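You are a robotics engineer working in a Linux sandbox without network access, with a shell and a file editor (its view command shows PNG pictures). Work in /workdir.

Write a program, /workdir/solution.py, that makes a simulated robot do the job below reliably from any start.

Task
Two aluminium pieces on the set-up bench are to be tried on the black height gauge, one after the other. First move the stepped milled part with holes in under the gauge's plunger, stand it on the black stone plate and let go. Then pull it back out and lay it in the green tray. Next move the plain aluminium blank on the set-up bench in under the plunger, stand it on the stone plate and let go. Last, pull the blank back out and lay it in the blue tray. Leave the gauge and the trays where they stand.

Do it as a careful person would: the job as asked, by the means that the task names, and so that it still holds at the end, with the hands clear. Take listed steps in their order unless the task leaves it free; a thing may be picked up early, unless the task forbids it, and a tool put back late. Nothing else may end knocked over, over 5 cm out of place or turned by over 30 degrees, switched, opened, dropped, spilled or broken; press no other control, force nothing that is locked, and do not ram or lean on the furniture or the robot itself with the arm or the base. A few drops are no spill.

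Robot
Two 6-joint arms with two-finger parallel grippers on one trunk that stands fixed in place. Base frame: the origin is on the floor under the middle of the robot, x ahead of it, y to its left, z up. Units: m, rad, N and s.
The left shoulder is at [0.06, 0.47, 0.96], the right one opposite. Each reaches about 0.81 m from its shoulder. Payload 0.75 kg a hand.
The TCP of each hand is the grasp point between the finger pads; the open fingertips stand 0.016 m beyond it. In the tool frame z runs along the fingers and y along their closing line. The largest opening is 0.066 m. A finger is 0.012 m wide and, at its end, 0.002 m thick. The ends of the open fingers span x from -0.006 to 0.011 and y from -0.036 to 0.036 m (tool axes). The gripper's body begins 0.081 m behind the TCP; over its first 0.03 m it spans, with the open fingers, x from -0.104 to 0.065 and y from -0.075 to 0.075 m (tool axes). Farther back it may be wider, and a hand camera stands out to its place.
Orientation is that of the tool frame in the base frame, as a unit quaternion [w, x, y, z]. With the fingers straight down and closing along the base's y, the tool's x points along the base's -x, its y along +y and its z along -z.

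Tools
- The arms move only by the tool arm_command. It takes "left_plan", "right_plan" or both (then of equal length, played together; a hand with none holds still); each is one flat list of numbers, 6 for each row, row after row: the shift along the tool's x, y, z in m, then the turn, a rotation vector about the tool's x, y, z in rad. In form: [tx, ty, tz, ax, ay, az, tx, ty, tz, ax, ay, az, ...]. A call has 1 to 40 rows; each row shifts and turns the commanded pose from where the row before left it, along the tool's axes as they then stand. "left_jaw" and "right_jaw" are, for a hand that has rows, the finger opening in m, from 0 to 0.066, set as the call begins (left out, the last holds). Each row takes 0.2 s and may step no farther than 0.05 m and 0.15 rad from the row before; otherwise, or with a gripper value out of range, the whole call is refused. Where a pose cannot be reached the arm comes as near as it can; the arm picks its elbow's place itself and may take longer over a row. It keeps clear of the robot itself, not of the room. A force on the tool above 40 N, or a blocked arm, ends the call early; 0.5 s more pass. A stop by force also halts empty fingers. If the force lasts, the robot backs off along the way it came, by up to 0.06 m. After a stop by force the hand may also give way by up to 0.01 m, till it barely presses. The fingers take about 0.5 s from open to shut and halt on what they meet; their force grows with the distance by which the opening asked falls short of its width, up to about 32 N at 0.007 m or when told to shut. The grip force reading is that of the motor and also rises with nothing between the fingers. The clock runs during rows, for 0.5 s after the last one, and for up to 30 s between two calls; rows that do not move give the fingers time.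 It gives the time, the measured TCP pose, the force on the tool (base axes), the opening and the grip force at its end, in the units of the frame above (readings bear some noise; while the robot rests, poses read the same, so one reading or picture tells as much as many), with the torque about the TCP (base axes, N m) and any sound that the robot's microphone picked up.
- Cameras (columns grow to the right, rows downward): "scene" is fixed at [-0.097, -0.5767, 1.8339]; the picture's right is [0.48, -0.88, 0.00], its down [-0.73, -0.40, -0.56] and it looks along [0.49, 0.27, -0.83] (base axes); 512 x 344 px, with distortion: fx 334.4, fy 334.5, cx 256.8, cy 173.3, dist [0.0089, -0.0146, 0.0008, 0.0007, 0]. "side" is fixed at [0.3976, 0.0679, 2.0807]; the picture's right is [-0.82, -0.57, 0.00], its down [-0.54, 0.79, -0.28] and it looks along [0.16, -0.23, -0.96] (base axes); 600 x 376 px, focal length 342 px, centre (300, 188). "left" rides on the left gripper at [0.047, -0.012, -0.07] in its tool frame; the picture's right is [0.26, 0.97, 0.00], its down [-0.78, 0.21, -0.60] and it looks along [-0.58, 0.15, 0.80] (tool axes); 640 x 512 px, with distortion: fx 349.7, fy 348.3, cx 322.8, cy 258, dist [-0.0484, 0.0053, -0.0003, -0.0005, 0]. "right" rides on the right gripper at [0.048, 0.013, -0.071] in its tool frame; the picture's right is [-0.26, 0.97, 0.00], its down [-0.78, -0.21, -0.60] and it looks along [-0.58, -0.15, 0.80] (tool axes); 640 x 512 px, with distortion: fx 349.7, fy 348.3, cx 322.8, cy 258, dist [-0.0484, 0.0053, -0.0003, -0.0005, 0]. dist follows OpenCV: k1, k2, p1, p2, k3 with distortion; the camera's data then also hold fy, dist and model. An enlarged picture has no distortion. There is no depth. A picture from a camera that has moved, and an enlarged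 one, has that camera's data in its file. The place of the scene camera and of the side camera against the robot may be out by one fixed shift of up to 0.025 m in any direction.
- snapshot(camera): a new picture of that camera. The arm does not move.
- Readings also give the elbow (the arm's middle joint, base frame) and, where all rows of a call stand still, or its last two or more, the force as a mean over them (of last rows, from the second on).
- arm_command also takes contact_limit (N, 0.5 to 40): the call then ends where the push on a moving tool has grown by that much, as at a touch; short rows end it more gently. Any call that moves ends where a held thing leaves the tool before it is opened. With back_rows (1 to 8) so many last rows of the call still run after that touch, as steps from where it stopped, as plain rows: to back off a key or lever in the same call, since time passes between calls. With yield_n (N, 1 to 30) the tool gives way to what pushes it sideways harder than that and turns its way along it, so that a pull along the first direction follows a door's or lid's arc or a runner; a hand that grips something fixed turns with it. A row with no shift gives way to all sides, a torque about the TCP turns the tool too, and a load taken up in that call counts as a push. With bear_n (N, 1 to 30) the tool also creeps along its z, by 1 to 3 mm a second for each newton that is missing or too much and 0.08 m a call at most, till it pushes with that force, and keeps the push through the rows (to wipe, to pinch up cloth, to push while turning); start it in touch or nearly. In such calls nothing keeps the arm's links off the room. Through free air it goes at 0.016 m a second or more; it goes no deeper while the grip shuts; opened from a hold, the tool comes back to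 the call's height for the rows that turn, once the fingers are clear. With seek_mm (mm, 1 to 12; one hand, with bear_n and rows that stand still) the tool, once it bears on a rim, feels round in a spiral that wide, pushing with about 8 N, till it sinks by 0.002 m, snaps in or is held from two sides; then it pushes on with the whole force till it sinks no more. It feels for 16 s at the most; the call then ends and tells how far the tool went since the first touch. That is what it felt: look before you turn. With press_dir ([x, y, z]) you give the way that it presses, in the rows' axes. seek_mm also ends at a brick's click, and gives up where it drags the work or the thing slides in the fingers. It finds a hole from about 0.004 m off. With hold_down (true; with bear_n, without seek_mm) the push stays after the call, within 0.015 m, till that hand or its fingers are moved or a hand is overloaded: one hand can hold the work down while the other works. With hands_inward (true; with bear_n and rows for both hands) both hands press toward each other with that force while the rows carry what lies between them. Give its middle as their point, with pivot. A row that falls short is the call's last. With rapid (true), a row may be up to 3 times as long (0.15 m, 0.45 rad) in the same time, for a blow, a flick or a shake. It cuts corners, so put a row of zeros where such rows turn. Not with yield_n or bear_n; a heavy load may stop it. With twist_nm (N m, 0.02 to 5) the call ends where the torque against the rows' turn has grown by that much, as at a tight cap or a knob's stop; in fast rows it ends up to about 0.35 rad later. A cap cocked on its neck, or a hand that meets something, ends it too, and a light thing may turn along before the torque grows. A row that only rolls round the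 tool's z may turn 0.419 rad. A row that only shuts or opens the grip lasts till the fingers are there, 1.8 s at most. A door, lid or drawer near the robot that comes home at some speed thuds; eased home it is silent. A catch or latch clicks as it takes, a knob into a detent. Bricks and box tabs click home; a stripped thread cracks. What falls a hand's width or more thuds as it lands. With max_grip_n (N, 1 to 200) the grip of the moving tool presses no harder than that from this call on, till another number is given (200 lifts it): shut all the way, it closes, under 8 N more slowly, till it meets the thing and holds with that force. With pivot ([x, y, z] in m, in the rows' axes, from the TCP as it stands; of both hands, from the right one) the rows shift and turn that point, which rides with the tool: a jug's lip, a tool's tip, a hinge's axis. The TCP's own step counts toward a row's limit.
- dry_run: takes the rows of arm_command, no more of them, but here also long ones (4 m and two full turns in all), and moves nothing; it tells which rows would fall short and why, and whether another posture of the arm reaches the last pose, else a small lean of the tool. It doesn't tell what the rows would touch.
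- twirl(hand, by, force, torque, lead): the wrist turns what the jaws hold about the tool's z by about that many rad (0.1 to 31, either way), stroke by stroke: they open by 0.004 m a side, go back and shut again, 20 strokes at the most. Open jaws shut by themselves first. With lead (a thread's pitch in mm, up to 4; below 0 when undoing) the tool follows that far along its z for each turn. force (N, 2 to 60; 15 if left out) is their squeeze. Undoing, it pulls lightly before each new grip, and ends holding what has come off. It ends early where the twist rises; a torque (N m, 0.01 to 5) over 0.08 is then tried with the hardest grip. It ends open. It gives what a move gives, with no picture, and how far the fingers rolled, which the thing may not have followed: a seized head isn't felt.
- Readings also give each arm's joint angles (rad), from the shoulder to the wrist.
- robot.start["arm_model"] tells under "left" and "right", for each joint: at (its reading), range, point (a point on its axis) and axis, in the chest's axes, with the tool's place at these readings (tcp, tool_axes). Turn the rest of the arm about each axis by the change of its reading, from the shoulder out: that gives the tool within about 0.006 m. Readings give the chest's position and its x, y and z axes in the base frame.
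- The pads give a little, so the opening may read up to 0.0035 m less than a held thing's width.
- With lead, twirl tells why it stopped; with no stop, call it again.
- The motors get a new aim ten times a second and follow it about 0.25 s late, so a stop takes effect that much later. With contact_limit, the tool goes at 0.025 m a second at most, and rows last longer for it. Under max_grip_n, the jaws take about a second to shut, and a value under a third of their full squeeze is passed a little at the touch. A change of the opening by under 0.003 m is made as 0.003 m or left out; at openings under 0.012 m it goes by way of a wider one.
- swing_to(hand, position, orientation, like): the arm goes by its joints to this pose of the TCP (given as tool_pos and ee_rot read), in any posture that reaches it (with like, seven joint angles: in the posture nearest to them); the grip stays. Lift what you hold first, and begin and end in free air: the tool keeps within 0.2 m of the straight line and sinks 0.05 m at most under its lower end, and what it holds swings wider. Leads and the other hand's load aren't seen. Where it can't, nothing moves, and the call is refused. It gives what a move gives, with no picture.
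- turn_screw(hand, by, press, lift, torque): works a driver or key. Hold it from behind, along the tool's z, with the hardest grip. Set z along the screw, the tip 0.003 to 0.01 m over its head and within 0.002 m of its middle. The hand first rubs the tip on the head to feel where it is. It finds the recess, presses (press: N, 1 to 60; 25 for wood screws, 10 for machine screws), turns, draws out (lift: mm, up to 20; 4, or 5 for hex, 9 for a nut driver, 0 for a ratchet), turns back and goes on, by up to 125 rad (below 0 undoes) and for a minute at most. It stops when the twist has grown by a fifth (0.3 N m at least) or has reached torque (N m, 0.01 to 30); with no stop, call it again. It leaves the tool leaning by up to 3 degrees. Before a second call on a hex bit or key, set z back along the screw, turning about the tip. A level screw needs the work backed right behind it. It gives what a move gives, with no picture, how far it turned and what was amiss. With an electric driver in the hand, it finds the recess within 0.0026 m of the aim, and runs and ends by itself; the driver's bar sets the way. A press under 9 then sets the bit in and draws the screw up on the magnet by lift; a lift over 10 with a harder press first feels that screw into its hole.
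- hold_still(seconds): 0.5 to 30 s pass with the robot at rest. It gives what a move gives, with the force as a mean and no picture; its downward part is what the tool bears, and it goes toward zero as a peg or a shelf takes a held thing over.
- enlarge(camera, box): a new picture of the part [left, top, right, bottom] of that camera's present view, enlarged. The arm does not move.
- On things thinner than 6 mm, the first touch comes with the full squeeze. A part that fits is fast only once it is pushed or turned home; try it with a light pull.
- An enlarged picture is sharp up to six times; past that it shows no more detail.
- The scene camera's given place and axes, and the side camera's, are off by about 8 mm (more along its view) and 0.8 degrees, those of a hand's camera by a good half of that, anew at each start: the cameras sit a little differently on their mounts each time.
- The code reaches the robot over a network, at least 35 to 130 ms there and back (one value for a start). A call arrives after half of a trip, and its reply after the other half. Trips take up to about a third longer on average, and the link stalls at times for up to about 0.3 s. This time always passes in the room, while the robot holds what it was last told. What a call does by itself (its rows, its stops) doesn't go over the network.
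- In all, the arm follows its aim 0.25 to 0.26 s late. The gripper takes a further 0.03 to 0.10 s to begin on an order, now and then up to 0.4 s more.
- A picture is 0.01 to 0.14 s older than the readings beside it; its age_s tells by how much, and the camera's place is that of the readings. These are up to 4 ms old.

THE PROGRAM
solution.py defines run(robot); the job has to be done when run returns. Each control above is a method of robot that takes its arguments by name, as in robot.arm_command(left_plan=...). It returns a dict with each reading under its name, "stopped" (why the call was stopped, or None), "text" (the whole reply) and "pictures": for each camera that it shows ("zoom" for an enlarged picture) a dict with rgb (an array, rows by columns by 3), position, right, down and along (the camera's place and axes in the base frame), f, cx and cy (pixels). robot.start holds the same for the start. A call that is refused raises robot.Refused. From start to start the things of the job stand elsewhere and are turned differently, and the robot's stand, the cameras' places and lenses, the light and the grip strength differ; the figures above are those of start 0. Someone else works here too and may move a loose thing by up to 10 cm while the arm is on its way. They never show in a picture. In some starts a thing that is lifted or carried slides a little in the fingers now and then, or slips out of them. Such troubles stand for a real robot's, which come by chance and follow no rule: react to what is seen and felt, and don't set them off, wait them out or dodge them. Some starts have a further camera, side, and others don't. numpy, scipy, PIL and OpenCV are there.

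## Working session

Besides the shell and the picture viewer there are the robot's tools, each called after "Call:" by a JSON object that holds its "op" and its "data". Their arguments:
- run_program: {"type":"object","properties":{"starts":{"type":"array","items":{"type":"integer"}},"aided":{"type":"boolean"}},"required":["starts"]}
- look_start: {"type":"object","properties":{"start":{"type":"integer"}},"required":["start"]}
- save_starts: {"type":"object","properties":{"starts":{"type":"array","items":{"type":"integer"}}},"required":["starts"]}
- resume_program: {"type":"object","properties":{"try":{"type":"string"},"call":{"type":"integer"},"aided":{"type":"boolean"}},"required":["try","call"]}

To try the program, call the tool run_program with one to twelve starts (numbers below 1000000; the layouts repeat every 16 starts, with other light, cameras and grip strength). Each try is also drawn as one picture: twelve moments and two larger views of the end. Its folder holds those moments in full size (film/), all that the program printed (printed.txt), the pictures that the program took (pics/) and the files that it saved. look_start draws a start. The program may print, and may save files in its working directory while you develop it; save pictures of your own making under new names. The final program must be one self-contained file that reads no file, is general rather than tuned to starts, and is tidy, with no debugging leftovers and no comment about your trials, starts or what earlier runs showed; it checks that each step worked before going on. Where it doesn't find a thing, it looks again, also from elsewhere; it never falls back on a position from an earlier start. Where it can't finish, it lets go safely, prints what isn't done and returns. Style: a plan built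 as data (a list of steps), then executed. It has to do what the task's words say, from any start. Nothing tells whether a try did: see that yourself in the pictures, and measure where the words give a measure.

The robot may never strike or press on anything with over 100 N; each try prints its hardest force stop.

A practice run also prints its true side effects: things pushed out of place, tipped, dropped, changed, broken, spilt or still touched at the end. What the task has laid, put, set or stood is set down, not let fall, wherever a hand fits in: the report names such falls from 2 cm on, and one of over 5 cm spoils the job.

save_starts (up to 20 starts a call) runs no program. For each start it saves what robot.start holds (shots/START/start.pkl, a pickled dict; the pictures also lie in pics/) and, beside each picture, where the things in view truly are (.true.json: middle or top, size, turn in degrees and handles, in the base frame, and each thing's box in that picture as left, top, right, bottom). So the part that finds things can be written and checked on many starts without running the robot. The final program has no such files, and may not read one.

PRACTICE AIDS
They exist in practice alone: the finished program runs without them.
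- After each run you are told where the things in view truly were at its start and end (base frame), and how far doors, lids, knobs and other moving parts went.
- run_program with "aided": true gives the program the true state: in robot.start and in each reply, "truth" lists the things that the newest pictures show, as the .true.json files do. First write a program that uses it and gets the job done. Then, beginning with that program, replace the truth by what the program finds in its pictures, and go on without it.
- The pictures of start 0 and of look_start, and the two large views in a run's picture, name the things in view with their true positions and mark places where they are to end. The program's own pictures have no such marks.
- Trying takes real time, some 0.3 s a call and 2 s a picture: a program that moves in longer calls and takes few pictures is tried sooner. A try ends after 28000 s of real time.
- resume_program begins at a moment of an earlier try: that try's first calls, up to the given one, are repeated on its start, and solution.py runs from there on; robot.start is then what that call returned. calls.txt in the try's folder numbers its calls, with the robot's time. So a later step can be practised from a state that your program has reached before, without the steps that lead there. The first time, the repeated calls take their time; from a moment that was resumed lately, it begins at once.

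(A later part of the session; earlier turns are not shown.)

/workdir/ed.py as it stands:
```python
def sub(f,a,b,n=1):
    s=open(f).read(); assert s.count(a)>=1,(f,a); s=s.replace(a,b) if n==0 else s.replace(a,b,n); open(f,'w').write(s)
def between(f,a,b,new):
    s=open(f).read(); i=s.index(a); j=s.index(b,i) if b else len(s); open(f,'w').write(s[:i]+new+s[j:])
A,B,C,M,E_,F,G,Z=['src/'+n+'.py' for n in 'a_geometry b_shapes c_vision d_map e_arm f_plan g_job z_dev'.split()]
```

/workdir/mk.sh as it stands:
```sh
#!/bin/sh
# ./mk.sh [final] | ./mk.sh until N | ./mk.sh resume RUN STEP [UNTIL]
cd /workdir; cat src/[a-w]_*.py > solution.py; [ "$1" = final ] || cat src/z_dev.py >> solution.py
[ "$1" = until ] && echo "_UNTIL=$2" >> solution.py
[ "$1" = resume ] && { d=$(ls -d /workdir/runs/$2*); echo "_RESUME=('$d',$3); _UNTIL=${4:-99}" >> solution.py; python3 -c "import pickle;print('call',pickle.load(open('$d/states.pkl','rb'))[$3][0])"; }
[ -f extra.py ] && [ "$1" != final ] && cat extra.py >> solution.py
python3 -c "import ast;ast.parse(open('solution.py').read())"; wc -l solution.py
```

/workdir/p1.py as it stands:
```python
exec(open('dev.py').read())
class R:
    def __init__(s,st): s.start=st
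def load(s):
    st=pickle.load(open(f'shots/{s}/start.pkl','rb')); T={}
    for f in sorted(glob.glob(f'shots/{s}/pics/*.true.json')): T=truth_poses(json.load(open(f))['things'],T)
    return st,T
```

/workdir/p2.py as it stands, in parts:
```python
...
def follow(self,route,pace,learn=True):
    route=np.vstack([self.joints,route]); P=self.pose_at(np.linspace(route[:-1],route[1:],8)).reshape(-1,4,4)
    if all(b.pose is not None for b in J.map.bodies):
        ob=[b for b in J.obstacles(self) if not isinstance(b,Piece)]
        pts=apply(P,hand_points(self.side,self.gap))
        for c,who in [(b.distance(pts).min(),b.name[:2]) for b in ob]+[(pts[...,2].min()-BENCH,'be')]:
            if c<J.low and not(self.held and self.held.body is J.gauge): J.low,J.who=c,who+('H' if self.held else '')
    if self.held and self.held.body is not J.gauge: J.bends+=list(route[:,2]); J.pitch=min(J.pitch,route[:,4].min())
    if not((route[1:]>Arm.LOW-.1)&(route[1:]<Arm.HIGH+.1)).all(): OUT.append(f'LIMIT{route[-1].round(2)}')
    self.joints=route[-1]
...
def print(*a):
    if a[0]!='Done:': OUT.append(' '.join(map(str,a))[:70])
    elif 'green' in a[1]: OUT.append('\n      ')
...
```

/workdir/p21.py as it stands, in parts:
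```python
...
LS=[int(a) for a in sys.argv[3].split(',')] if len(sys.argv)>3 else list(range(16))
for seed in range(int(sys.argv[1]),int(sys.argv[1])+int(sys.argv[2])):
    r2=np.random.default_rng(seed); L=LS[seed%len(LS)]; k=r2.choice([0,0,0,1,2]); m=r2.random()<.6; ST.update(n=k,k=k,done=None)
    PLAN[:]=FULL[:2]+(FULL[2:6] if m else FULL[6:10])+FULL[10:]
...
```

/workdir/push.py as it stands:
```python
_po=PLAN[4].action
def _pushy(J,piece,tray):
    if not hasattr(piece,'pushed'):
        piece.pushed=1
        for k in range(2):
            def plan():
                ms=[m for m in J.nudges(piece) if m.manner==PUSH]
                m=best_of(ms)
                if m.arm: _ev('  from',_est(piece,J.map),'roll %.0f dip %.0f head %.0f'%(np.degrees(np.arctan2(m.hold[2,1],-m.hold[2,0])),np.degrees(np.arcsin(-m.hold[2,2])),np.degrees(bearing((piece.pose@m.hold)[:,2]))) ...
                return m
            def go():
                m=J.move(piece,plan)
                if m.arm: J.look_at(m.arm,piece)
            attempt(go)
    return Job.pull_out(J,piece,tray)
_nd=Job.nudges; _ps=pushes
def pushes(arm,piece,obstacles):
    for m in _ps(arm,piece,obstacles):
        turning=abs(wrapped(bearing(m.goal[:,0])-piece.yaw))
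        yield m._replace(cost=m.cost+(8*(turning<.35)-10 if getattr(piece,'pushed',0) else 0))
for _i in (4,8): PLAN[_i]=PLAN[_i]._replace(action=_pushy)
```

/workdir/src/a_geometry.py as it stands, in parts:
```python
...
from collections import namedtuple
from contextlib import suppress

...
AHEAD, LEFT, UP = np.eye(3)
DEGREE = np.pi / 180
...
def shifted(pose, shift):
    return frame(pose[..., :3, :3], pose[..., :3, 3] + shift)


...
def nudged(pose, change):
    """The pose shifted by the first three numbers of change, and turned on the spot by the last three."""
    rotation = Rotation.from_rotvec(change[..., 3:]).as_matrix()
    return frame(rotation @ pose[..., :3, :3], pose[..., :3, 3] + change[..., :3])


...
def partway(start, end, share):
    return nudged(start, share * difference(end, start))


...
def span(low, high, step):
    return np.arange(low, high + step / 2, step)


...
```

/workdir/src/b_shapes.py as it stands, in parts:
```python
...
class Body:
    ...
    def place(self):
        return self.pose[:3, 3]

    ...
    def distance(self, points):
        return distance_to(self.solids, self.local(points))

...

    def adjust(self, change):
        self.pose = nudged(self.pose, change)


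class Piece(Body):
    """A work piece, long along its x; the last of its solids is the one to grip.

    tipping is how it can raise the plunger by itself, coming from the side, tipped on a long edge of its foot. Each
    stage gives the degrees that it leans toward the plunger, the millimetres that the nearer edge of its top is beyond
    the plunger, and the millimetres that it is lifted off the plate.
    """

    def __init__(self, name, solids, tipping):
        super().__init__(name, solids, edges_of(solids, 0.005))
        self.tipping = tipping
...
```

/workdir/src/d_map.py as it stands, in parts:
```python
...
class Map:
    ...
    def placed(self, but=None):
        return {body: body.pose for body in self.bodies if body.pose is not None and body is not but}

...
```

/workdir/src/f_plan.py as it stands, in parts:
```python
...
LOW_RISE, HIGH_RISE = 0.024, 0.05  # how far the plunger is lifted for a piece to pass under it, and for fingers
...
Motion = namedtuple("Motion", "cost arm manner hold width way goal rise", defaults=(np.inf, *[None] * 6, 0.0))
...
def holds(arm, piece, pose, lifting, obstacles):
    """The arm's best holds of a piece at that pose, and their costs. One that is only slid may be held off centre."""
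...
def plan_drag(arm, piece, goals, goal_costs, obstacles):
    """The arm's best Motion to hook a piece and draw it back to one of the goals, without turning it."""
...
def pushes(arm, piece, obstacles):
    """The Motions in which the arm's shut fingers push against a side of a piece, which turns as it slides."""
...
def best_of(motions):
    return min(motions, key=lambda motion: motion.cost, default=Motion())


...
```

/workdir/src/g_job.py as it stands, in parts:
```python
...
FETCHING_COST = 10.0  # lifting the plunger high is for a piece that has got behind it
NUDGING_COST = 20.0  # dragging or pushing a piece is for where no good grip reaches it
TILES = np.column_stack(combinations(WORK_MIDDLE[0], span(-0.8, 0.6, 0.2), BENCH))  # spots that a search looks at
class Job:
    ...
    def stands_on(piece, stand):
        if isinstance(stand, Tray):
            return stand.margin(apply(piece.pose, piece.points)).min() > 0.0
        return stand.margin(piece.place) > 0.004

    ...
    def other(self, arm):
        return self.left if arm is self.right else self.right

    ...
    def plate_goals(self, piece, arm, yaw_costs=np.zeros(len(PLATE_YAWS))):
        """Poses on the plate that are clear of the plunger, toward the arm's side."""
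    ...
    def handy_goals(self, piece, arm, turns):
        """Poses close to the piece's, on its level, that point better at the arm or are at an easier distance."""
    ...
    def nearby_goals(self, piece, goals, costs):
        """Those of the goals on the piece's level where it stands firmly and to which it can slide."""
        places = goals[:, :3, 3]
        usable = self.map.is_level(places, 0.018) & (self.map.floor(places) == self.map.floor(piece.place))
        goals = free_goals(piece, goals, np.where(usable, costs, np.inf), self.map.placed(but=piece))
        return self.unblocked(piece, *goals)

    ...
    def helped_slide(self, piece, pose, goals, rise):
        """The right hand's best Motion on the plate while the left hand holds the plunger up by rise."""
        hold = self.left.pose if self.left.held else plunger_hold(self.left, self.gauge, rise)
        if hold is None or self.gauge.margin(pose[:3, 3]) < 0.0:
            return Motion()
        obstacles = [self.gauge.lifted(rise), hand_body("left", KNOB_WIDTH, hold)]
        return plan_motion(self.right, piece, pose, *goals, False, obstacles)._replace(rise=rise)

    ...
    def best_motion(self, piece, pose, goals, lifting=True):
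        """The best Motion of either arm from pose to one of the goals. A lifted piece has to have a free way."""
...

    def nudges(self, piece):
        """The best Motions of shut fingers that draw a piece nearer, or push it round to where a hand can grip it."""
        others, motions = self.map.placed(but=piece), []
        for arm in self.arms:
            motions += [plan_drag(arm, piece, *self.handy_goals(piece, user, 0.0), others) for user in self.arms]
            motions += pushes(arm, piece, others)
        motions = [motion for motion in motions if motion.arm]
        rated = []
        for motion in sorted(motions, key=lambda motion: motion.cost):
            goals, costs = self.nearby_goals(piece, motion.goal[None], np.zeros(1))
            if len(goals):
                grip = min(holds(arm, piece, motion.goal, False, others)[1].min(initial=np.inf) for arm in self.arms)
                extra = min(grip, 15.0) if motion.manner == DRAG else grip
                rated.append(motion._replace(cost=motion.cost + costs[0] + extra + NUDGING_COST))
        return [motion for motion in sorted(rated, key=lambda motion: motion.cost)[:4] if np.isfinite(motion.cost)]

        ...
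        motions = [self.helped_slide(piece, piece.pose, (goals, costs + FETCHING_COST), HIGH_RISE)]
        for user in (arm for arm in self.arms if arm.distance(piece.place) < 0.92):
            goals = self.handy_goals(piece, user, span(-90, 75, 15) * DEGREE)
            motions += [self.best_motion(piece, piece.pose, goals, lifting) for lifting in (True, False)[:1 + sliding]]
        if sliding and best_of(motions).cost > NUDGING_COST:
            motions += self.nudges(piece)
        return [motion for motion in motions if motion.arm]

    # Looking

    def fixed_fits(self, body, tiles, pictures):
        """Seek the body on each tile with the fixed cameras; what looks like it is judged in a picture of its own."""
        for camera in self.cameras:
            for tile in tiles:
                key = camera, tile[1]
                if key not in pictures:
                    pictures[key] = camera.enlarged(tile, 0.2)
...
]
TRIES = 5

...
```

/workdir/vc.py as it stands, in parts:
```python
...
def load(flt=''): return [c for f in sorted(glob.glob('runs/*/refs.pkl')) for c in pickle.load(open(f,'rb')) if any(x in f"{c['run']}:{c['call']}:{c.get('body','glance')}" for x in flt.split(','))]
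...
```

```bash
cd /workdir && cp push.py extra.py; ./mk.sh; rm extra.py; (nohup python3 p21.py 0 96 6,7,8,9 > o1.txt 2>&1 &) ; (nohup python3 p21.py 200 96 0,1,13,6,0,1,13,7,3,12,15,5 > o2.txt 2>&1 &)
```

```text
2174 solution.py
```

Call:
{"op": "run_program", "data": {"starts": [38,40,55,17], "aided": true}}

```text
start 38: the program ran to its end; ended at 1182 s after 317 calls; force stops 0; side effects: none; picture: runs/044_start38/film.png
truly, at the start (base frame, m): milled part middle [0.66, -0.198, 0.873], turned 180.0 degrees; gauge plate top [0.67, 0.077, 0.89], turned -90.0 degrees; green parts tray top [0.647, 0.454, 0.854], turned 175.0 degrees; aluminium blank middle [0.606, -0.421, 0.87], turned 2.0 degrees; blue blank tray top [0.69, -0.148, 0.854], turned -90.0 degrees; vise clamp switch middle [0.008, -0.591, 1.19], turned to -45.0 degrees (shut -45.0, open 45.0); gauge plunger middle [0.67, 0.077, 1.081], slid to -0.0 (shut 0.0, open 0.07); stop button middle [-0.045, -0.598, 1.105], slid to -0.0 (shut 0.0, open 0.004); emergency stop button middle [-0.045, -0.578, 1.02], slid to 0.0 (shut 0.0, open 0.008); main switch middle [0.008, -0.591, 1.285], turned to 45.0 degrees (shut -45.0, open 45.0); height gauge middle [0.67, 0.112, 0.995], turned -90.0 degrees
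truly, at the end (base frame, m): milled part middle [0.654, 0.454, 0.873], turned 114.0 degrees; gauge plate top [0.671, 0.076, 0.89], turned -90.0 degrees; green parts tray top [0.647, 0.454, 0.854], turned 175.0 degrees; aluminium blank middle [0.723, 0.098, 0.91], turned -86.0 degrees; blue blank tray top [0.69, -0.148, 0.854], turned -90.0 degrees; start button middle [0.025, -0.598, 1.105], slid to -0.0 (shut 0.0, open 0.004); vise clamp switch middle [0.008, -0.591, 1.19], turned to -45.0 degrees (shut -45.0, open 45.0); green parts tray middle [0.647, 0.454, 0.861], turned 175.0 degrees; main switch middle [0.008, -0.591, 1.285], turned to 45.0 degrees (shut -45.0, open 45.0); emergency stop button middle [-0.045, -0.578, 1.02], slid to 0.0 (shut 0.0, open 0.008)
truly, parts that move: vise clamp switch turns from -45 (shut) to 45 (open) degrees: -45 at the start, -45 to -45 on the way, -45 at the end; gauge plunger slides from 0 (shut) to 70 (open) mm: -0 at the start, -0 to 22.8 on the way, -0 at the end; stop button slides from 0 (shut) to 4 (open) mm: -0 at the start, -0 to -0 on the way, -0 at the end; emergency stop button slides from 0 (shut) to 8 (open) mm: 0 at the start, 0 to 0 on the way, 0 at the end; main switch turns from -45 (shut) to 45 (open) degrees: 45 at the start, 45 to 45 on the way, 45 at the end; gauge data button slides from 0 (shut) to 2 (open) mm: -0 at the start, -0 to -0 on the way, -0 at the end; bench vise right jaw slides from 0 (shut) to 6 (open) mm: 0 at the start, 0 to 0 on the way, 0 at the end; bench vise left jaw slides from 0 (shut) to 6 (open) mm: 0 at the start, 0 to 0 on the way, 0 at the end
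Setback: the blank lies where no hand can carry it from
Setback: the blank lies where no hand can carry it from
Setback: the blank lies where no hand can carry it from
Setback: the blank lies where no hand can carry it from
Setback: the blank lies where no hand can carry it from
Not done: lay the blank in the blue tray

start 40: the program ran to its end; ended at 1106 s after 290 calls; force stops 0; side effects: none; picture: runs/044_start40/film.png
truly, at the start (base frame, m): milled part middle [0.638, -0.2, 0.873], turned -180.0 degrees; gauge plate top [0.648, 0.075, 0.89], turned -90.0 degrees; green parts tray top [0.64, 0.417, 0.854], turned 104.0 degrees; aluminium blank middle [0.636, -0.46, 0.87], turned 66.0 degrees; blue blank tray top [0.668, -0.15, 0.854], turned -90.0 degrees; start button middle [-0.025, -0.648, 1.105], slid to -0.0 (shut 0.0, open 0.004); gauge plunger middle [0.648, 0.075, 1.081], slid to -0.0 (shut 0.0, open 0.07); height gauge middle [0.648, 0.11, 0.995], turned -90.0 degrees; stop button middle [-0.095, -0.648, 1.105], slid to -0.0 (shut 0.0, open 0.004); emergency stop button middle [-0.095, -0.628, 1.02], slid to 0.0 (shut 0.0, open 0.008)
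truly, at the end (base frame, m): milled part middle [0.686, 0.109, 0.909], turned 126.0 degrees; gauge plate top [0.647, 0.075, 0.89], turned -90.0 degrees; green parts tray top [0.64, 0.417, 0.854], turned 104.0 degrees; aluminium blank middle [0.636, -0.46, 0.87], turned 66.0 degrees; blue blank tray top [0.669, -0.15, 0.854], turned -90.0 degrees; green parts tray middle [0.64, 0.417, 0.861], turned 104.0 degrees
truly, parts that move: start button slides from 0 (shut) to 4 (open) mm: -0 at the start, -0 to -0 on the way, -0 at the end; gauge plunger slides from 0 (shut) to 70 (open) mm: -0 at the start, -0 to 32.4 on the way, -0 at the end; stop button slides from 0 (shut) to 4 (open) mm: -0 at the start, -0 to -0 on the way, -0 at the end; emergency stop button slides from 0 (shut) to 8 (open) mm: 0 at the start, 0 to 0 on the way, 0 at the end; bench vise right jaw slides from 0 (shut) to 6 (open) mm: 0 at the start, 0 to 0 on the way, 0 at the end; bench vise lever turns from -35 (shut) to 35 (open) degrees: 35 at the start, 35 to 35 on the way, 35 at the end; gauge data button slides from 0 (shut) to 2 (open) mm: -0 at the start, -0 to -0 on the way, -0 at the end; bench vise left jaw slides from 0 (shut) to 6 (open) mm: 0 at the start, 0 to 0 on the way, 0 at the end
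Setback: the right arm was held up: stopped in row 16 (right hand): the held thing left the tool; the commanded pose is now the measured one
Setback: the right arm was held up: stopped in row 11 (right hand): the held thing left the tool; the commanded pose is now the measured one
Setback: the right arm was held up: stopped in row 10 (right hand): the held thing left the tool; the commanded pose is now the measured one
Setback: the milled part lies where no hand can carry it from
Setback: the milled part lies where no hand can carry it from
Setback: the milled part lies where no hand can carry it from
Setback: the milled part lies where no hand can carry it from
Setback: the milled part lies where no hand can carry it from
Not done: lay the milled part in the green tray; stand the blank on the stone plate; move the blank in under the plunger and let go; pull the blank back out; lay the blank in the blue tray

start 55: the program ran to its end; ended at 1380 s after 394 calls; force stops 0; side effects: none; picture: runs/044_start55/film.png
truly, at the start (base frame, m): milled part middle [0.628, -0.15, 0.873], turned 180.0 degrees; gauge plate top [0.638, 0.125, 0.89], turned -90.0 degrees; green parts tray top [0.658, 0.42, 0.854], turned -90.0 degrees; aluminium blank middle [0.675, -0.326, 0.87], turned 21.0 degrees; blue blank tray top [0.658, -0.1, 0.854], turned -90.0 degrees; gauge plunger middle [0.638, 0.125, 1.081], slid to -0.0 (shut 0.0, open 0.07); gauge data button middle [0.638, 0.107, 1.044], slid to -0.0 (shut 0.0, open 0.002); height gauge middle [0.638, 0.16, 0.995], turned -90.0 degrees
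truly, at the end (base frame, m): milled part middle [0.662, 0.42, 0.873], turned 120.0 degrees; gauge plate top [0.637, 0.125, 0.89], turned -90.0 degrees; green parts tray top [0.658, 0.42, 0.854], turned -90.0 degrees; aluminium blank middle [0.617, -0.054, 0.874], turned 59.0 degrees; blue blank tray top [0.658, -0.1, 0.854], turned -90.0 degrees; green parts tray middle [0.658, 0.42, 0.861], turned -90.0 degrees; gauge plunger middle [0.637, 0.125, 1.081], slid to -0.0 (shut 0.0, open 0.07)
truly, parts that move: gauge plunger slides from 0 (shut) to 70 (open) mm: -0 at the start, -0 to 34.2 on the way, -0 at the end; gauge data button slides from 0 (shut) to 2 (open) mm: -0 at the start, -0 to -0 on the way, -0 at the end; bench vise right jaw slides from 0 (shut) to 6 (open) mm: 0 at the start, 0 to 0 on the way, 0 at the end; bench vise left jaw slides from 0 (shut) to 6 (open) mm: 0 at the start, 0 to 0 on the way, 0 at the end; bench vise lever turns from -35 (shut) to 35 (open) degrees: 35 at the start, 35 to 35 on the way, 35 at the end
Setback: the right arm was held up: stopped in row 7 (right hand): the held thing left the tool; the commanded pose is now the measured one
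Setback: the right arm was held up: stopped in row 13 (right hand): the held thing left the tool; the commanded pose is now the measured one

start 17: the program ran to its end; ended at 1280 s after 391 calls; force stops 0; side effects: none; picture: runs/044_start17/film.png
truly, at the start (base frame, m): milled part middle [0.61, -0.343, 0.873], turned 180.0 degrees; gauge plate top [0.62, -0.068, 0.89], turned -90.0 degrees; green parts tray top [0.604, 0.265, 0.854], turned 84.0 degrees; aluminium blank middle [0.547, -0.514, 0.87], turned 38.0 degrees; blue blank tray top [0.64, -0.293, 0.854], turned -90.0 degrees; gauge plunger middle [0.62, -0.068, 1.081], slid to -0.0 (shut 0.0, open 0.07); blue blank tray middle [0.64, -0.293, 0.861], turned -90.0 degrees; height gauge middle [0.62, -0.033, 0.995], turned -90.0 degrees
truly, at the end (base frame, m): milled part middle [0.602, 0.263, 0.873], turned 114.0 degrees; gauge plate top [0.62, -0.068, 0.89], turned -90.0 degrees; green parts tray top [0.605, 0.265, 0.854], turned 84.0 degrees; aluminium blank middle [0.639, -0.295, 0.874], turned 136.0 degrees; blue blank tray top [0.64, -0.293, 0.854], turned -90.0 degrees; green parts tray middle [0.605, 0.265, 0.861], turned 84.0 degrees; blue blank tray middle [0.64, -0.293, 0.861], turned -90.0 degrees
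truly, parts that move: gauge plunger slides from 0 (shut) to 70 (open) mm: -0 at the start, -0 to 26.8 on the way, -0 at the end; bench vise right jaw slides from 0 (shut) to 6 (open) mm: 0 at the start, 0 to 0 on the way, 0 at the end; bench vise lever turns from -35 (shut) to 35 (open) degrees: 35 at the start, 35 to 35 on the way, 35 at the end; gauge data button slides from 0 (shut) to 2 (open) mm: -0 at the start, -0 to -0 on the way, -0 at the end; bench vise left jaw slides from 0 (shut) to 6 (open) mm: 0 at the start, 0 to 0 on the way, 0 at the end; parts scale tare button slides from 0 (shut) to 2 (open) mm: -0 at the start, -0 to -0 on the way, -0 at the end
Setback: the right arm was held up: stopped in row 27 (right hand): the held thing left the tool; the commanded pose is now the measured one
```

```bash
cd /workdir && for s in 38 55 17; do echo "== $s"; grep -E "PLAN.* U|from|DRAGGED|see . (milled|blank)|Setback|STOP" runs/044_start$s/ev.txt | grep -B3 -A1 DRAGGED | grep -v "from\|^--" | cut -c1-120 | awk 'NR%4!=2'; done | head -60
```

```text
== 38
[111] PLAN milled Ur P0 c20 d20/20 h1 b35 ga(-38,-1;17)
[125] DRAGGED est -37,-1;17
[127]   see r milled q0.58 jump -15,16,1 est -26,-4;21 true -23,-3;20 z0.890 tilt0 plunger 0.008
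[131] PLAN milled Ul P0 c12 d20/20 h-11 b33 ga(-28,32;-4)
[145] DRAGGED est -30,34;-4
[147]   see l milled q0.72 jump -15,-15,0 est -21,31;-15 true -21,32;-16 z0.890 tilt0 
[257] PLAN blank Ul P0 c16 d20/20 h-56 b58 ga(14,17;14)
[268] DRAGGED est 14,17;14
[270]   see l blank q0.70 jump -22,-32,-1 est 16,9;31 true 16,9;31 z0.890 tilt0 plunger 0.01
[272] PLAN blank Ul P0 c21 d28/28 h-38 b58 ga(49,26;-0)
[281] DRAGGED est 49,26;-0
[283]   see l blank q0.73 jump 1,-15,0 est 54,22;5 true 52,22;4 z0.890 tilt0 
== 55
[164] PLAN milled Ur P0 c17 d20/20 h-5 b36 ga(-41,11;10)
[174] DRAGGED est -41,11;10
[176]   see r milled q0.64 jump 29,-34,1 est -22,4;21 true -20,2;18 z0.890 tilt0 plunger 0.008
[180] PLAN milled Ul P0 c11 d28/28 h-9 b34 ga(-25,40;-5)
[191] DRAGGED est -26,40;-5
[193]   see l milled q0.70 jump 5,-3,-0 est -22,34;-6 true -21,33;-7 z0.890 tilt0 
[319] PLAN blank Ul P0 c11 d20/20 h-34 b59 ga(12,7;14)
[329] DRAGGED est 12,7;14
[331]   see l blank q0.67 jump 5,5,-0 est 13,9;20 true 12,8;18 z0.890 tilt0 plunger 0.01
[333] PLAN blank Ul P0 c16 d20/20 h-8 b51 ga(6,32;-12)
[343] DRAGGED est 6,32;-12
[345]   see l blank q0.82 jump -3,8,0 est 10,31;-7 true 10,31;-8 z0.890 tilt0 
== 17
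[96] PLAN milled Ur P0 c11 d28/28 h7 b34 ga(24,-25;81)
[106] DRAGGED est 24,-26;81
[108]   see r milled q0.63 jump 3,-2,-1 est 24,-18;84 true 26,-17;84 z0.890 tilt0 
[110] PLAN milled Ur P0 c21 d20/20 h-23 b27 ga(36,-19;84)
[119] DRAGGED est 36,-20;84
[121]   see r milled q0.66 jump -1,-6,-1 est 39,-17;87 true 42,-16;87 z0.890 tilt0 
[311] PLAN blank Ur P0 c11 d20/20 h-22 b59 ga(15,7;-6)
[322] DRAGGED est 15,7;-6
[324]   see r blank q0.75 jump 1,4,-1 est 14,4;-5 true 13,4;-4 z0.890 tilt0 plunger 0.01
[326] PLAN blank Ur P0 c13 d20/20 h8 b51 ga(23,-30;37)
[336] DRAGGED est 23,-30;37
[338]   see r blank q0.88 jump -1,-1,-1 est 24,-31;36 true 25,-30;36 z0.890 tilt0 
```

```bash
cd /workdir && grep -vE "settle|Done|gauge" runs/044_start40/ev.txt | cut -c1-150 | sed -n 5,85p
```

```text
[31] PLAN milled Cr P0 c11 d30/30 h-7 b0 ga(-52,-42;60)
[33]   see r milled q0.70 jump 10,-3,0 est -10,-279;-90 true -10,-275;-90 z0.854 tilt0 
[33] PLAN milled Cr P0 c11 d30/30 h-7 b0 ga(-60,-50;60)
[36]   see r milled q0.72 jump 4,0,-0 est -10,-279;90 true -10,-275;-90 z0.854 tilt0 
[39]    jaw r 28 32.8
[41] STOP stopped in row 16 (right hand): the held thing left the tool; the commanded pose is now the measured one {} [1.056]
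[42] Setback: the right arm was held up: stopped in row 16 (right hand): the held thing left the tool; the commanded pose is now the measured one
[43]    jaw r 66 0.1
[60] FALLEN True 5 est -0,-224;76 true 1,-222;75 z0.854 tilt0
[60] PLAN milled Cr P0 c11 d35/30 h-7 b0 ga(-60,-50;60)
[62]   see r milled q0.67 jump -0,-0,-0 est 0,-224;76 true 1,-222;75 z0.854 tilt0 
[62] PLAN milled Cr P0 c11 d35/30 h-7 b0 ga(-60,-50;60)
[65]   see r milled q0.75 jump 1,-0,1 est 0,-224;76 true 1,-222;75 z0.854 tilt0 
[68]    jaw r 28 32.7
[73] STOP stopped in row 11 (right hand): the held thing left the tool; the commanded pose is now the measured one {} [0.939]
[74] Setback: the right arm was held up: stopped in row 11 (right hand): the held thing left the tool; the commanded pose is now the measured one
[75]    jaw r 66 0.1
[88] FALLEN True 5 est -47,-112;63 TILT25 true -48,-109;65 z0.854 tilt25
[88] PLAN milled Cr P0 c2 d60/60 h0 b0 bl(-40,-45;45) w28 to tilt 0
[91]   see r milled q0.69 jump -4,2,-1 est -47,-108;62 TILT25 true -48,-109;65 z0.854 tilt25 
[91] PLAN milled Cr P0 c2 d60/60 h0 b5 bl(-40,-45;45) w28 to tilt 0
[94]   see r milled q0.80 jump -1,-3,-1 est -48,-108;61 TILT24 true -48,-109;65 z0.854 tilt25 
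[97]    jaw r 28 33.0
[101]   glance none true -19,-270;46 z0.874 tilt2 est -19,-270,23
[104]    jaw r 66 0.0
[118] FALLEN True 5 est -17,-271;47 true -16,-271;46 z0.854 tilt0
[118] PLAN milled Cr P0 c12 d40/35 h0 b0 ga(-60,-50;60)
[120]   see r milled q0.70 jump -0,1,0 est -16,-271;47 true -16,-271;46 z0.854 tilt0 
[120] PLAN milled Cr P0 c12 d40/35 h0 b0 ga(-60,-50;60)
[123]   see r milled q0.79 jump -0,-0,0 est -16,-270;46 true -16,-271;46 z0.854 tilt0 
[127]    jaw r 28 32.9
[129] STOP stopped in row 10 (right hand): the held thing left the tool; the commanded pose is now the measured one {} [1.332]
[130] Setback: the right arm was held up: stopped in row 10 (right hand): the held thing left the tool; the commanded pose is now the measured one
[131]    jaw r 66 0.1
[145] FALLEN True 5 est -22,-232;51 true -21,-231;50 z0.854 tilt0
[145] PLAN milled Cr P0 c12 d40/35 h0 b0 ga(-60,-50;60)
[147]   see r milled q0.71 jump -0,-0,0 est -22,-232;51 true -21,-231;50 z0.854 tilt0 
[147] PLAN milled Cr P0 c12 d40/35 h0 b0 ga(-60,-50;60)
[150]   see r milled q0.79 jump -1,-0,0 est -22,-232;51 true -21,-231;50 z0.854 tilt0 
[156]    jaw r 28 33.1
[162]   glance q0.66 jump 1,1,-0 true -59,-50;59 z0.906 tilt4 est -60,-47,59
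[165]    jaw r 66 0.1
[169]   see r milled q0.73 jump -2,2,-0 est -59,-48;60 true -57,-47;60 z0.890 tilt0 
[169] PLAN milled Sr P24 c7 d16/16 h0 b22 ga(-5,-11;65)
[180]    jaw l 24 11.8
[183]   see r milled q0.72 jump -0,-1,0 est -58,-48;59 true -57,-47;60 z0.890 tilt0 plunger 0.0268
[183] PLAN milled Sr P24 c7 d16/16 h0 b22 ga(-5,-11;65)
[186]   see r milled q0.55 jump -1,-1,0 est -58,-47;59 true -57,-47;59 z0.890 tilt0 plunger 0.0293
[191]    jaw r 28 32.5
[193]   glance q0.76 jump 2,1,-0 true -30,-27;64 z0.890 tilt0 est -32,-26,39
[201]    jaw r 66 0.0
[205]    jaw l 66 0.1
[211]   see r milled q0.63 jump 1,4,-0 est -2,-11;66 true -1,-11;66 z0.890 tilt0 plunger 0.008
[211]   from est -2,-11;66 roll 0 dip 20 head 58 tip -19,-25,25 travel 0,8,0
[211] PLAN milled Ur P0 c15 d20/20 h-8 b34 ga(-31,11;41)
[213]   see r milled q0.62 jump 0,0,0 est -2,-11;66 true -1,-11;66 z0.890 tilt0 plunger 0.008
[213]   from est -2,-11;66 roll 0 dip 20 head 58 tip -20,-25,25 travel 0,8,0
[213] PLAN milled Ur P0 c15 d20/20 h-8 b34 ga(-31,10;41)
[216]   see r milled q0.74 jump 0,-3,0 est -1,-12;63 true -1,-11;66 z0.890 tilt0 plunger 0.008
[217]    jaw r 0 0.1
[224]    jaw r 66 0.1
[224] DRAGGED est -31,10;41
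[226]   see r milled q0.79 jump -5,-10,0 est -25,12;35 true -22,12;34 z0.890 tilt0 
[226]   from est -25,12;35 roll 0 dip 20 head 61 tip -20,-25,25 travel 0,8,0
[226] PLAN milled Ur P0 c12 d20/20 h26 b36 ga(-38,46;9)
[228]   see r milled q0.75 jump -0,-0,0 est -25,13;34 true -22,12;34 z0.890 tilt0 
[228]   from est -25,13;34 roll 0 dip 20 head 61 tip -20,-25,25 travel 0,8,0
[228] PLAN milled Ur P0 c12 d20/20 h27 b36 ga(-38,46;9)
[231]   see r milled q0.71 jump -30,4,-0 est 1,26;35 true 4,27;34 z0.890 tilt0 
[233]   see r milled q0.70 jump -1,0,1 est 2,29;35 true 4,27;34 z0.890 tilt0 
[233]   from est 2,29;35 roll -0 dip 20 head 2 tip -39,6,25 travel 8,0,0
[233] PLAN milled Ul P0 c28 d20/20 h-34 b44 ga(26,56;14)
[241]   see l milled q0.67 jump -1,1,-1 est 3,29;35 true 4,27;34 z0.890 tilt0 
[242]    jaw l 0 22.3
[250]    jaw l 66 0.1
[250] DRAGGED est 25,56;14
[252]   see l milled q0.51 jump 19,23,1 est 28,46;24 true 29,45;24 z0.890 tilt0 
[254]   see l milled q0.64 jump -0,1,0 est 29,47;25 true 29,45;24 z0.890 tilt0 
[256]   see l green  q0.97 jump -2,-1,3   
[256] PLAN milled Ul P0 c42 d20/20 h-17 b26 ga(30,35;27)
[258]   see l milled q0.65 jump 1,-1,0 est 29,47;25 true 29,45;24 z0.890 tilt0 
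```

```bash
cd /workdir && grep -c ok o1.txt o2.txt; wc -l o1.txt o2.txt | head -2; grep -h FAIL o1.txt o2.txt | cut -c1-170 | head -30; pgrep -f p21.py | head
```

```text
o1.txt:35
o2.txt:42
  44 o1.txt
  44 o2.txt
2 L8 m2 (-11,52;70) FAIL [153s] Ul c26 (23,41;-81) | Ul c27 (39,44;-72) | - | Setback: the milled part lies where no hand can carry it from | - | Setback: the milled part
12 L6 b1 (27,52;58) FAIL [69s] - | - | Setback: the blank lies where no hand can carry it from | - | Setback: the blank lies where no hand can carry it from | - | Setback
20 L6 m2 (-24,57;57) FAIL [130s] Ul c27 (-8,39;77) | Ul c25 (19,48;-74) | Ul c37 (30,47;-80) | Ul c29 (40,53;-67) | - | Setback: the milled part lies where no hand can ca
28 L6 b1 (23,54;56) FAIL [94s] - | - | Setback: the blank lies where no hand can carry it from | - | Setback: the blank lies where no hand can carry it from | - | Setback
29 L7 m2 (29,47;-19) FAIL [153s] - | Setback: the milled part lies where no hand can carry it from | - | Setback: the milled part lies where no hand can carry it from | -
35 L9 m0 (27,-12;62) FAIL [127s] - | - | Setback: the milled part lies where no hand can carry it from | - | Setback: the milled part lies where no hand can carry it from
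38 L8 m0 (20,19;62) FAIL [90s] - | - | Setback: the milled part lies where no hand can carry it from | - | Setback: the milled part lies where no hand can carry it from |
41 L7 b1 (20,46;31) FAIL [109s] Ul c39 (39,60;17) | Ul c44 (22,51;42) | - | Setback: the blank lies where no hand can carry it from | - | Setback: the blank lies where no
43 L9 m0 (15,1;63) FAIL [86s] - | Ul c46 (22,-9;58) | - | Setback: the milled part lies where no hand can carry it from | - | Setback: the milled part lies where no hand 
207 L6 m0 (21,2;63) FAIL [74s] - | - | Setback: the milled part lies where no hand can carry it from | - | Setback: the milled part lies where no hand can carry it from |
220 L0 m1 (22,46;52) FAIL [327s] Ur c26 (35,26;64) | Ur c26 (37,35;72) | Ur c26 (39,28;66) | Ur c31 (33,33;61) | Ur c26 (42,27;58) | - | Setback: the milled part lies whe
11819
11821
```

```bash
cd /workdir && pkill -f p21.py; cat > e1.py <<'EOF'
from ed import *
between(G,'    def nudges(self, piece):','    # Looking','''    def can_slide(self, piece):
        """Whether the piece is in no tray, which would go along."""
        return not any(self.stands_on(piece, tray) for tray in self.trays)

    def regrips(self, piece):
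        """Motions in which a hand grips a piece and makes it handier for one arm or the other."""
        goals, costs = self.plate_goals(piece, self.right)
        motions = [self.helped_slide(piece, piece.pose, (goals, costs + FETCHING_COST), HIGH_RISE)]
        for user in (arm for arm in self.arms if arm.distance(piece.place) < 0.92):
            goals = self.handy_goals(piece, user, span(-90, 75, 15) * DEGREE)
            motions.append(self.best_motion(piece, piece.pose, goals))
            if self.can_slide(piece):
                motions.append(self.best_motion(piece, piece.pose, goals, False))
        return [motion for motion in motions if motion.arm]

    def nudges(self, piece):
        """The best Motion of shut fingers to draw a piece nearer, and to push it round to where it can be gripped.

        A push is the better, the less it matters if the piece falls short or goes wide.
        """
        def grip_cost(pose):
            return min(holds(arm, piece, pose, False, others)[1].min(initial=NUDGING_COST) for arm in self.arms)

        def leads_on(motion):
            with piece.supposed_at(motion.goal):
                return self.regrips(piece)

        others, options = self.map.placed(but=piece), []
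        drag = best_of(plan_drag(arm, piece, *self.handy_goals(piece, user, 0.0), others)
                       for arm in self.arms for user in self.arms)
        for push in (push for arm in self.arms for push in pushes(arm, piece, others)):
            if len(self.nearby_goals(piece, push.goal[None], 0.0)[0]) and grip_cost(push.goal) < NUDGING_COST:
                outcomes = push.goal, partway(piece.pose, push.goal, 0.7), shifted(push.goal, AHEAD * 0.007)
                away = max(push.goal[0, 3] - piece.place[0], 0.0) / 0.002
                options.append(push._replace(cost=push.cost + away + np.mean([grip_cost(end) for end in outcomes])))
        push = next(filter(leads_on, sorted(options, key=lambda push: push.cost)[:20]), Motion())
        return [motion._replace(cost=motion.cost + NUDGING_COST) for motion in (drag, push) if motion.arm]

    def detours(self, piece):
        """Motions that make a piece handier, with a grip if there is a good one."""
        motions = self.regrips(piece)
        if best_of(motions).cost > NUDGING_COST and self.can_slide(piece):
            motions += self.nudges(piece)
        return motions

''')
sub(G,'NUDGING_COST = 20.0','NUDGING_COST = 30.0')
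sub(G,'TRIES = 5','TRIES = 8')
sub(A,'from contextlib import suppress','from contextlib import contextmanager, suppress')
sub(B,'''    def adjust(self, change):
        self.pose = nudged(self.pose, change)


class Piece''','''    def adjust(self, change):
        self.pose = nudged(self.pose, change)

    @contextmanager
    def supposed_at(self, pose):
        """Have it at another pose for the while, to plan ahead from there."""
        self.pose, present = pose, self.pose
        try:
            yield
        finally:
            self.pose = present


class Piece''')
sub('p21.py',"r2=np.random.default_rng(seed);","r2=np.random.default_rng(seed); rng=np.random.default_rng(seed+1000); TRIES=4;")
sub('p21.py',"for seed in range(int(sys.argv[1]),int(sys.argv[1])+int(sys.argv[2])):","for seed in (range(int(sys.argv[1]),int(sys.argv[1])+int(sys.argv[2])) if sys.argv[2]!='-' else map(int,sys.argv[1].split(','))):")
EOF
python3 e1.py && ./mk.sh && (timeout 570 python3 p21.py 2,20,29,38,6,24,10,14 - 6,7,8,9 > o1.txt 2>&1 & timeout 570 python3 p21.py 41,43,8,22,26,30,12 - 6,7,8,9 > o2.txt 2>&1; wait); cat o1.txt o2.txt | head -40
```

```text
2179 solution.py
2 L8 m2 (1,50;84) ok [19s] Sl c10 (-41,34;-66) | Cl c3 (0,0;-61) |       
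20 L6 m2 (-24,57;57) ok [22s] Ul c43 (-8,39;77) | Cl c4 (0,0;-65) |       
29 L7 m2 (29,47;-18) FAIL [75s] - | Setback: the milled part lies where no hand can carry it from | - | Setback: the milled part lies where no hand can carry it from | - | Setback: the milled part lies where no hand can ca
38 L8 m0 (20,19;65) FAIL [61s] - | - | Setback: the milled part lies where no hand can carry it from | - | Setback: the milled part lies where no hand can carry it from | - | Setback: the milled part lies where no hand ca
6 L8 m0 (10,6;63) ok [14s] Sr c25 (-3,-5;65) | Sr c4 (-52,22;67) | Cl c1 (0,0;-76) |       
24 L6 m0 (0,24;57) ok [46s] - | LIMIT[-0.6  0.7  1.5  2.4  0.4  2.2] | Ul c41 (-22,-5;72) | Sl c7 (-44,68;-59) | Cl c22 (-60,-50;67) | P24 | Sr c11 (-12,-14;50) | Sr c5 (-52,22;60) | Cl c1 (0,0;-65) |       
10 L8 m1 (11,46;62) ok [19s] Dl c55 (-51,56;62) | Cl c1 (0,0;-61) |       
14 L8 m0 (4,38;61) ok [34s] - | Dl c57 (-40,40;61) | Cl c9 (-52,-42;67) | P24 | Sr c6 (-3,-5;65) | LIMIT[-0.7  0.7  1.5  2.5  0.5 -2.6] | Sl c7 (-44,46;75) | Cl c1 (0,0;-61) |       
41 L7 b1 (20,46;30) ok [42s] Ul c58 (28,55;16) | Sl c45 (-44,17;39) | Cl c9 (-44,50;-30)
43 L9 m0 (15,1;65) ok [15s] Sr c30 (-5,-11;65) | Sr c9 (-52,22;67) | Cl c1 (0,0;-69) |       
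8 L6 b1 (17,48;49) ok [60s] Ul c61 (30,68;21) | Ul c61 (34,67;27) | Ul c51 (34,49;4) | Sl c29 (-54,31;23) | P50 | Sr c19 (-60,-50;15) | Cr c6 (-44,50;0)
22 L8 m1 (21,45;56) ok [20s] Dl c60 (-51,45;56) | Cl c1 (0,0;59) |       
26 L8 m2 (13,43;70) ok [21s] Dl c52 (-50,45;70) | Cl c1 (0,0;-76) |       
30 L8 m0 (-10,-11;70) ok [14s] Sr c8 (-3,-5;65) | Sr c4 (-52,22;67) | Cl c1 (0,0;-61) |       
12 L6 b1 (21,-20;52) ok [8s] P50 | Sr c20 (-60,-50;68) | Cr c6 (0,50;45)
```

```bash
cd /workdir && python3 - <<'EOF'
import pickle
st=pickle.load(open('shots/6/start.pkl','rb')); print(st['arm_model']['left']['range'])
EOF
sed -i "s/OUT.append(f'LIMIT{route\[-1\].round(2)}')/OUT.append(f'LIMIT{route.min(0)[3:].round(2)}{route.max(0)[3:].round(2)}')/" p2.py; (timeout 570 python3 p21.py 24 - 6,7,8,9 > o1.txt 2>&1 & timeout 570 python3 p21.py 14 - 6,7,8,9 > o2.txt 2>&1; wait); cat o1.txt o2.txt | head -40
```

```text
[[-3.05433, 3.05433], [-1.81514, 1.22173], [0.0, 0.0], [0.03491, 3.10669], [-3.05433, 3.05433], [-1.8326, 2.19911], [-3.05433, 3.05433]]
24 L6 m0 (0,24;57) ok [47s] - | LIMIT[ 0.2  0.4 -0.4][2.6 1.1 2.2] | Ul c41 (-22,-5;72) | Sl c7 (-44,68;-59) | Cl c22 (-60,-50;67) | P24 | Sr c11 (-12,-14;50) | Sr c5 (-52,22;60) | Cl c1 (0,0;-65) |       
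14 L8 m0 (4,38;61) ok [39s] - | Dl c57 (-40,40;61) | Cl c9 (-52,-42;67) | P24 | Sr c6 (-3,-5;65) | LIMIT[ 0.2  0.5 -2.8][ 2.6  1.1 -0.3] | Sl c7 (-44,46;75) | Cl c1 (0,0;-61) |       
```

```bash
cd /workdir; rm -rf old3/src_v3; cp -r src old3/src_v3; ./mk.sh; (nohup python3 p21.py 0 96 6,7,8,9 > o1.txt 2>&1 &)
```

```text
2179 solution.py
```

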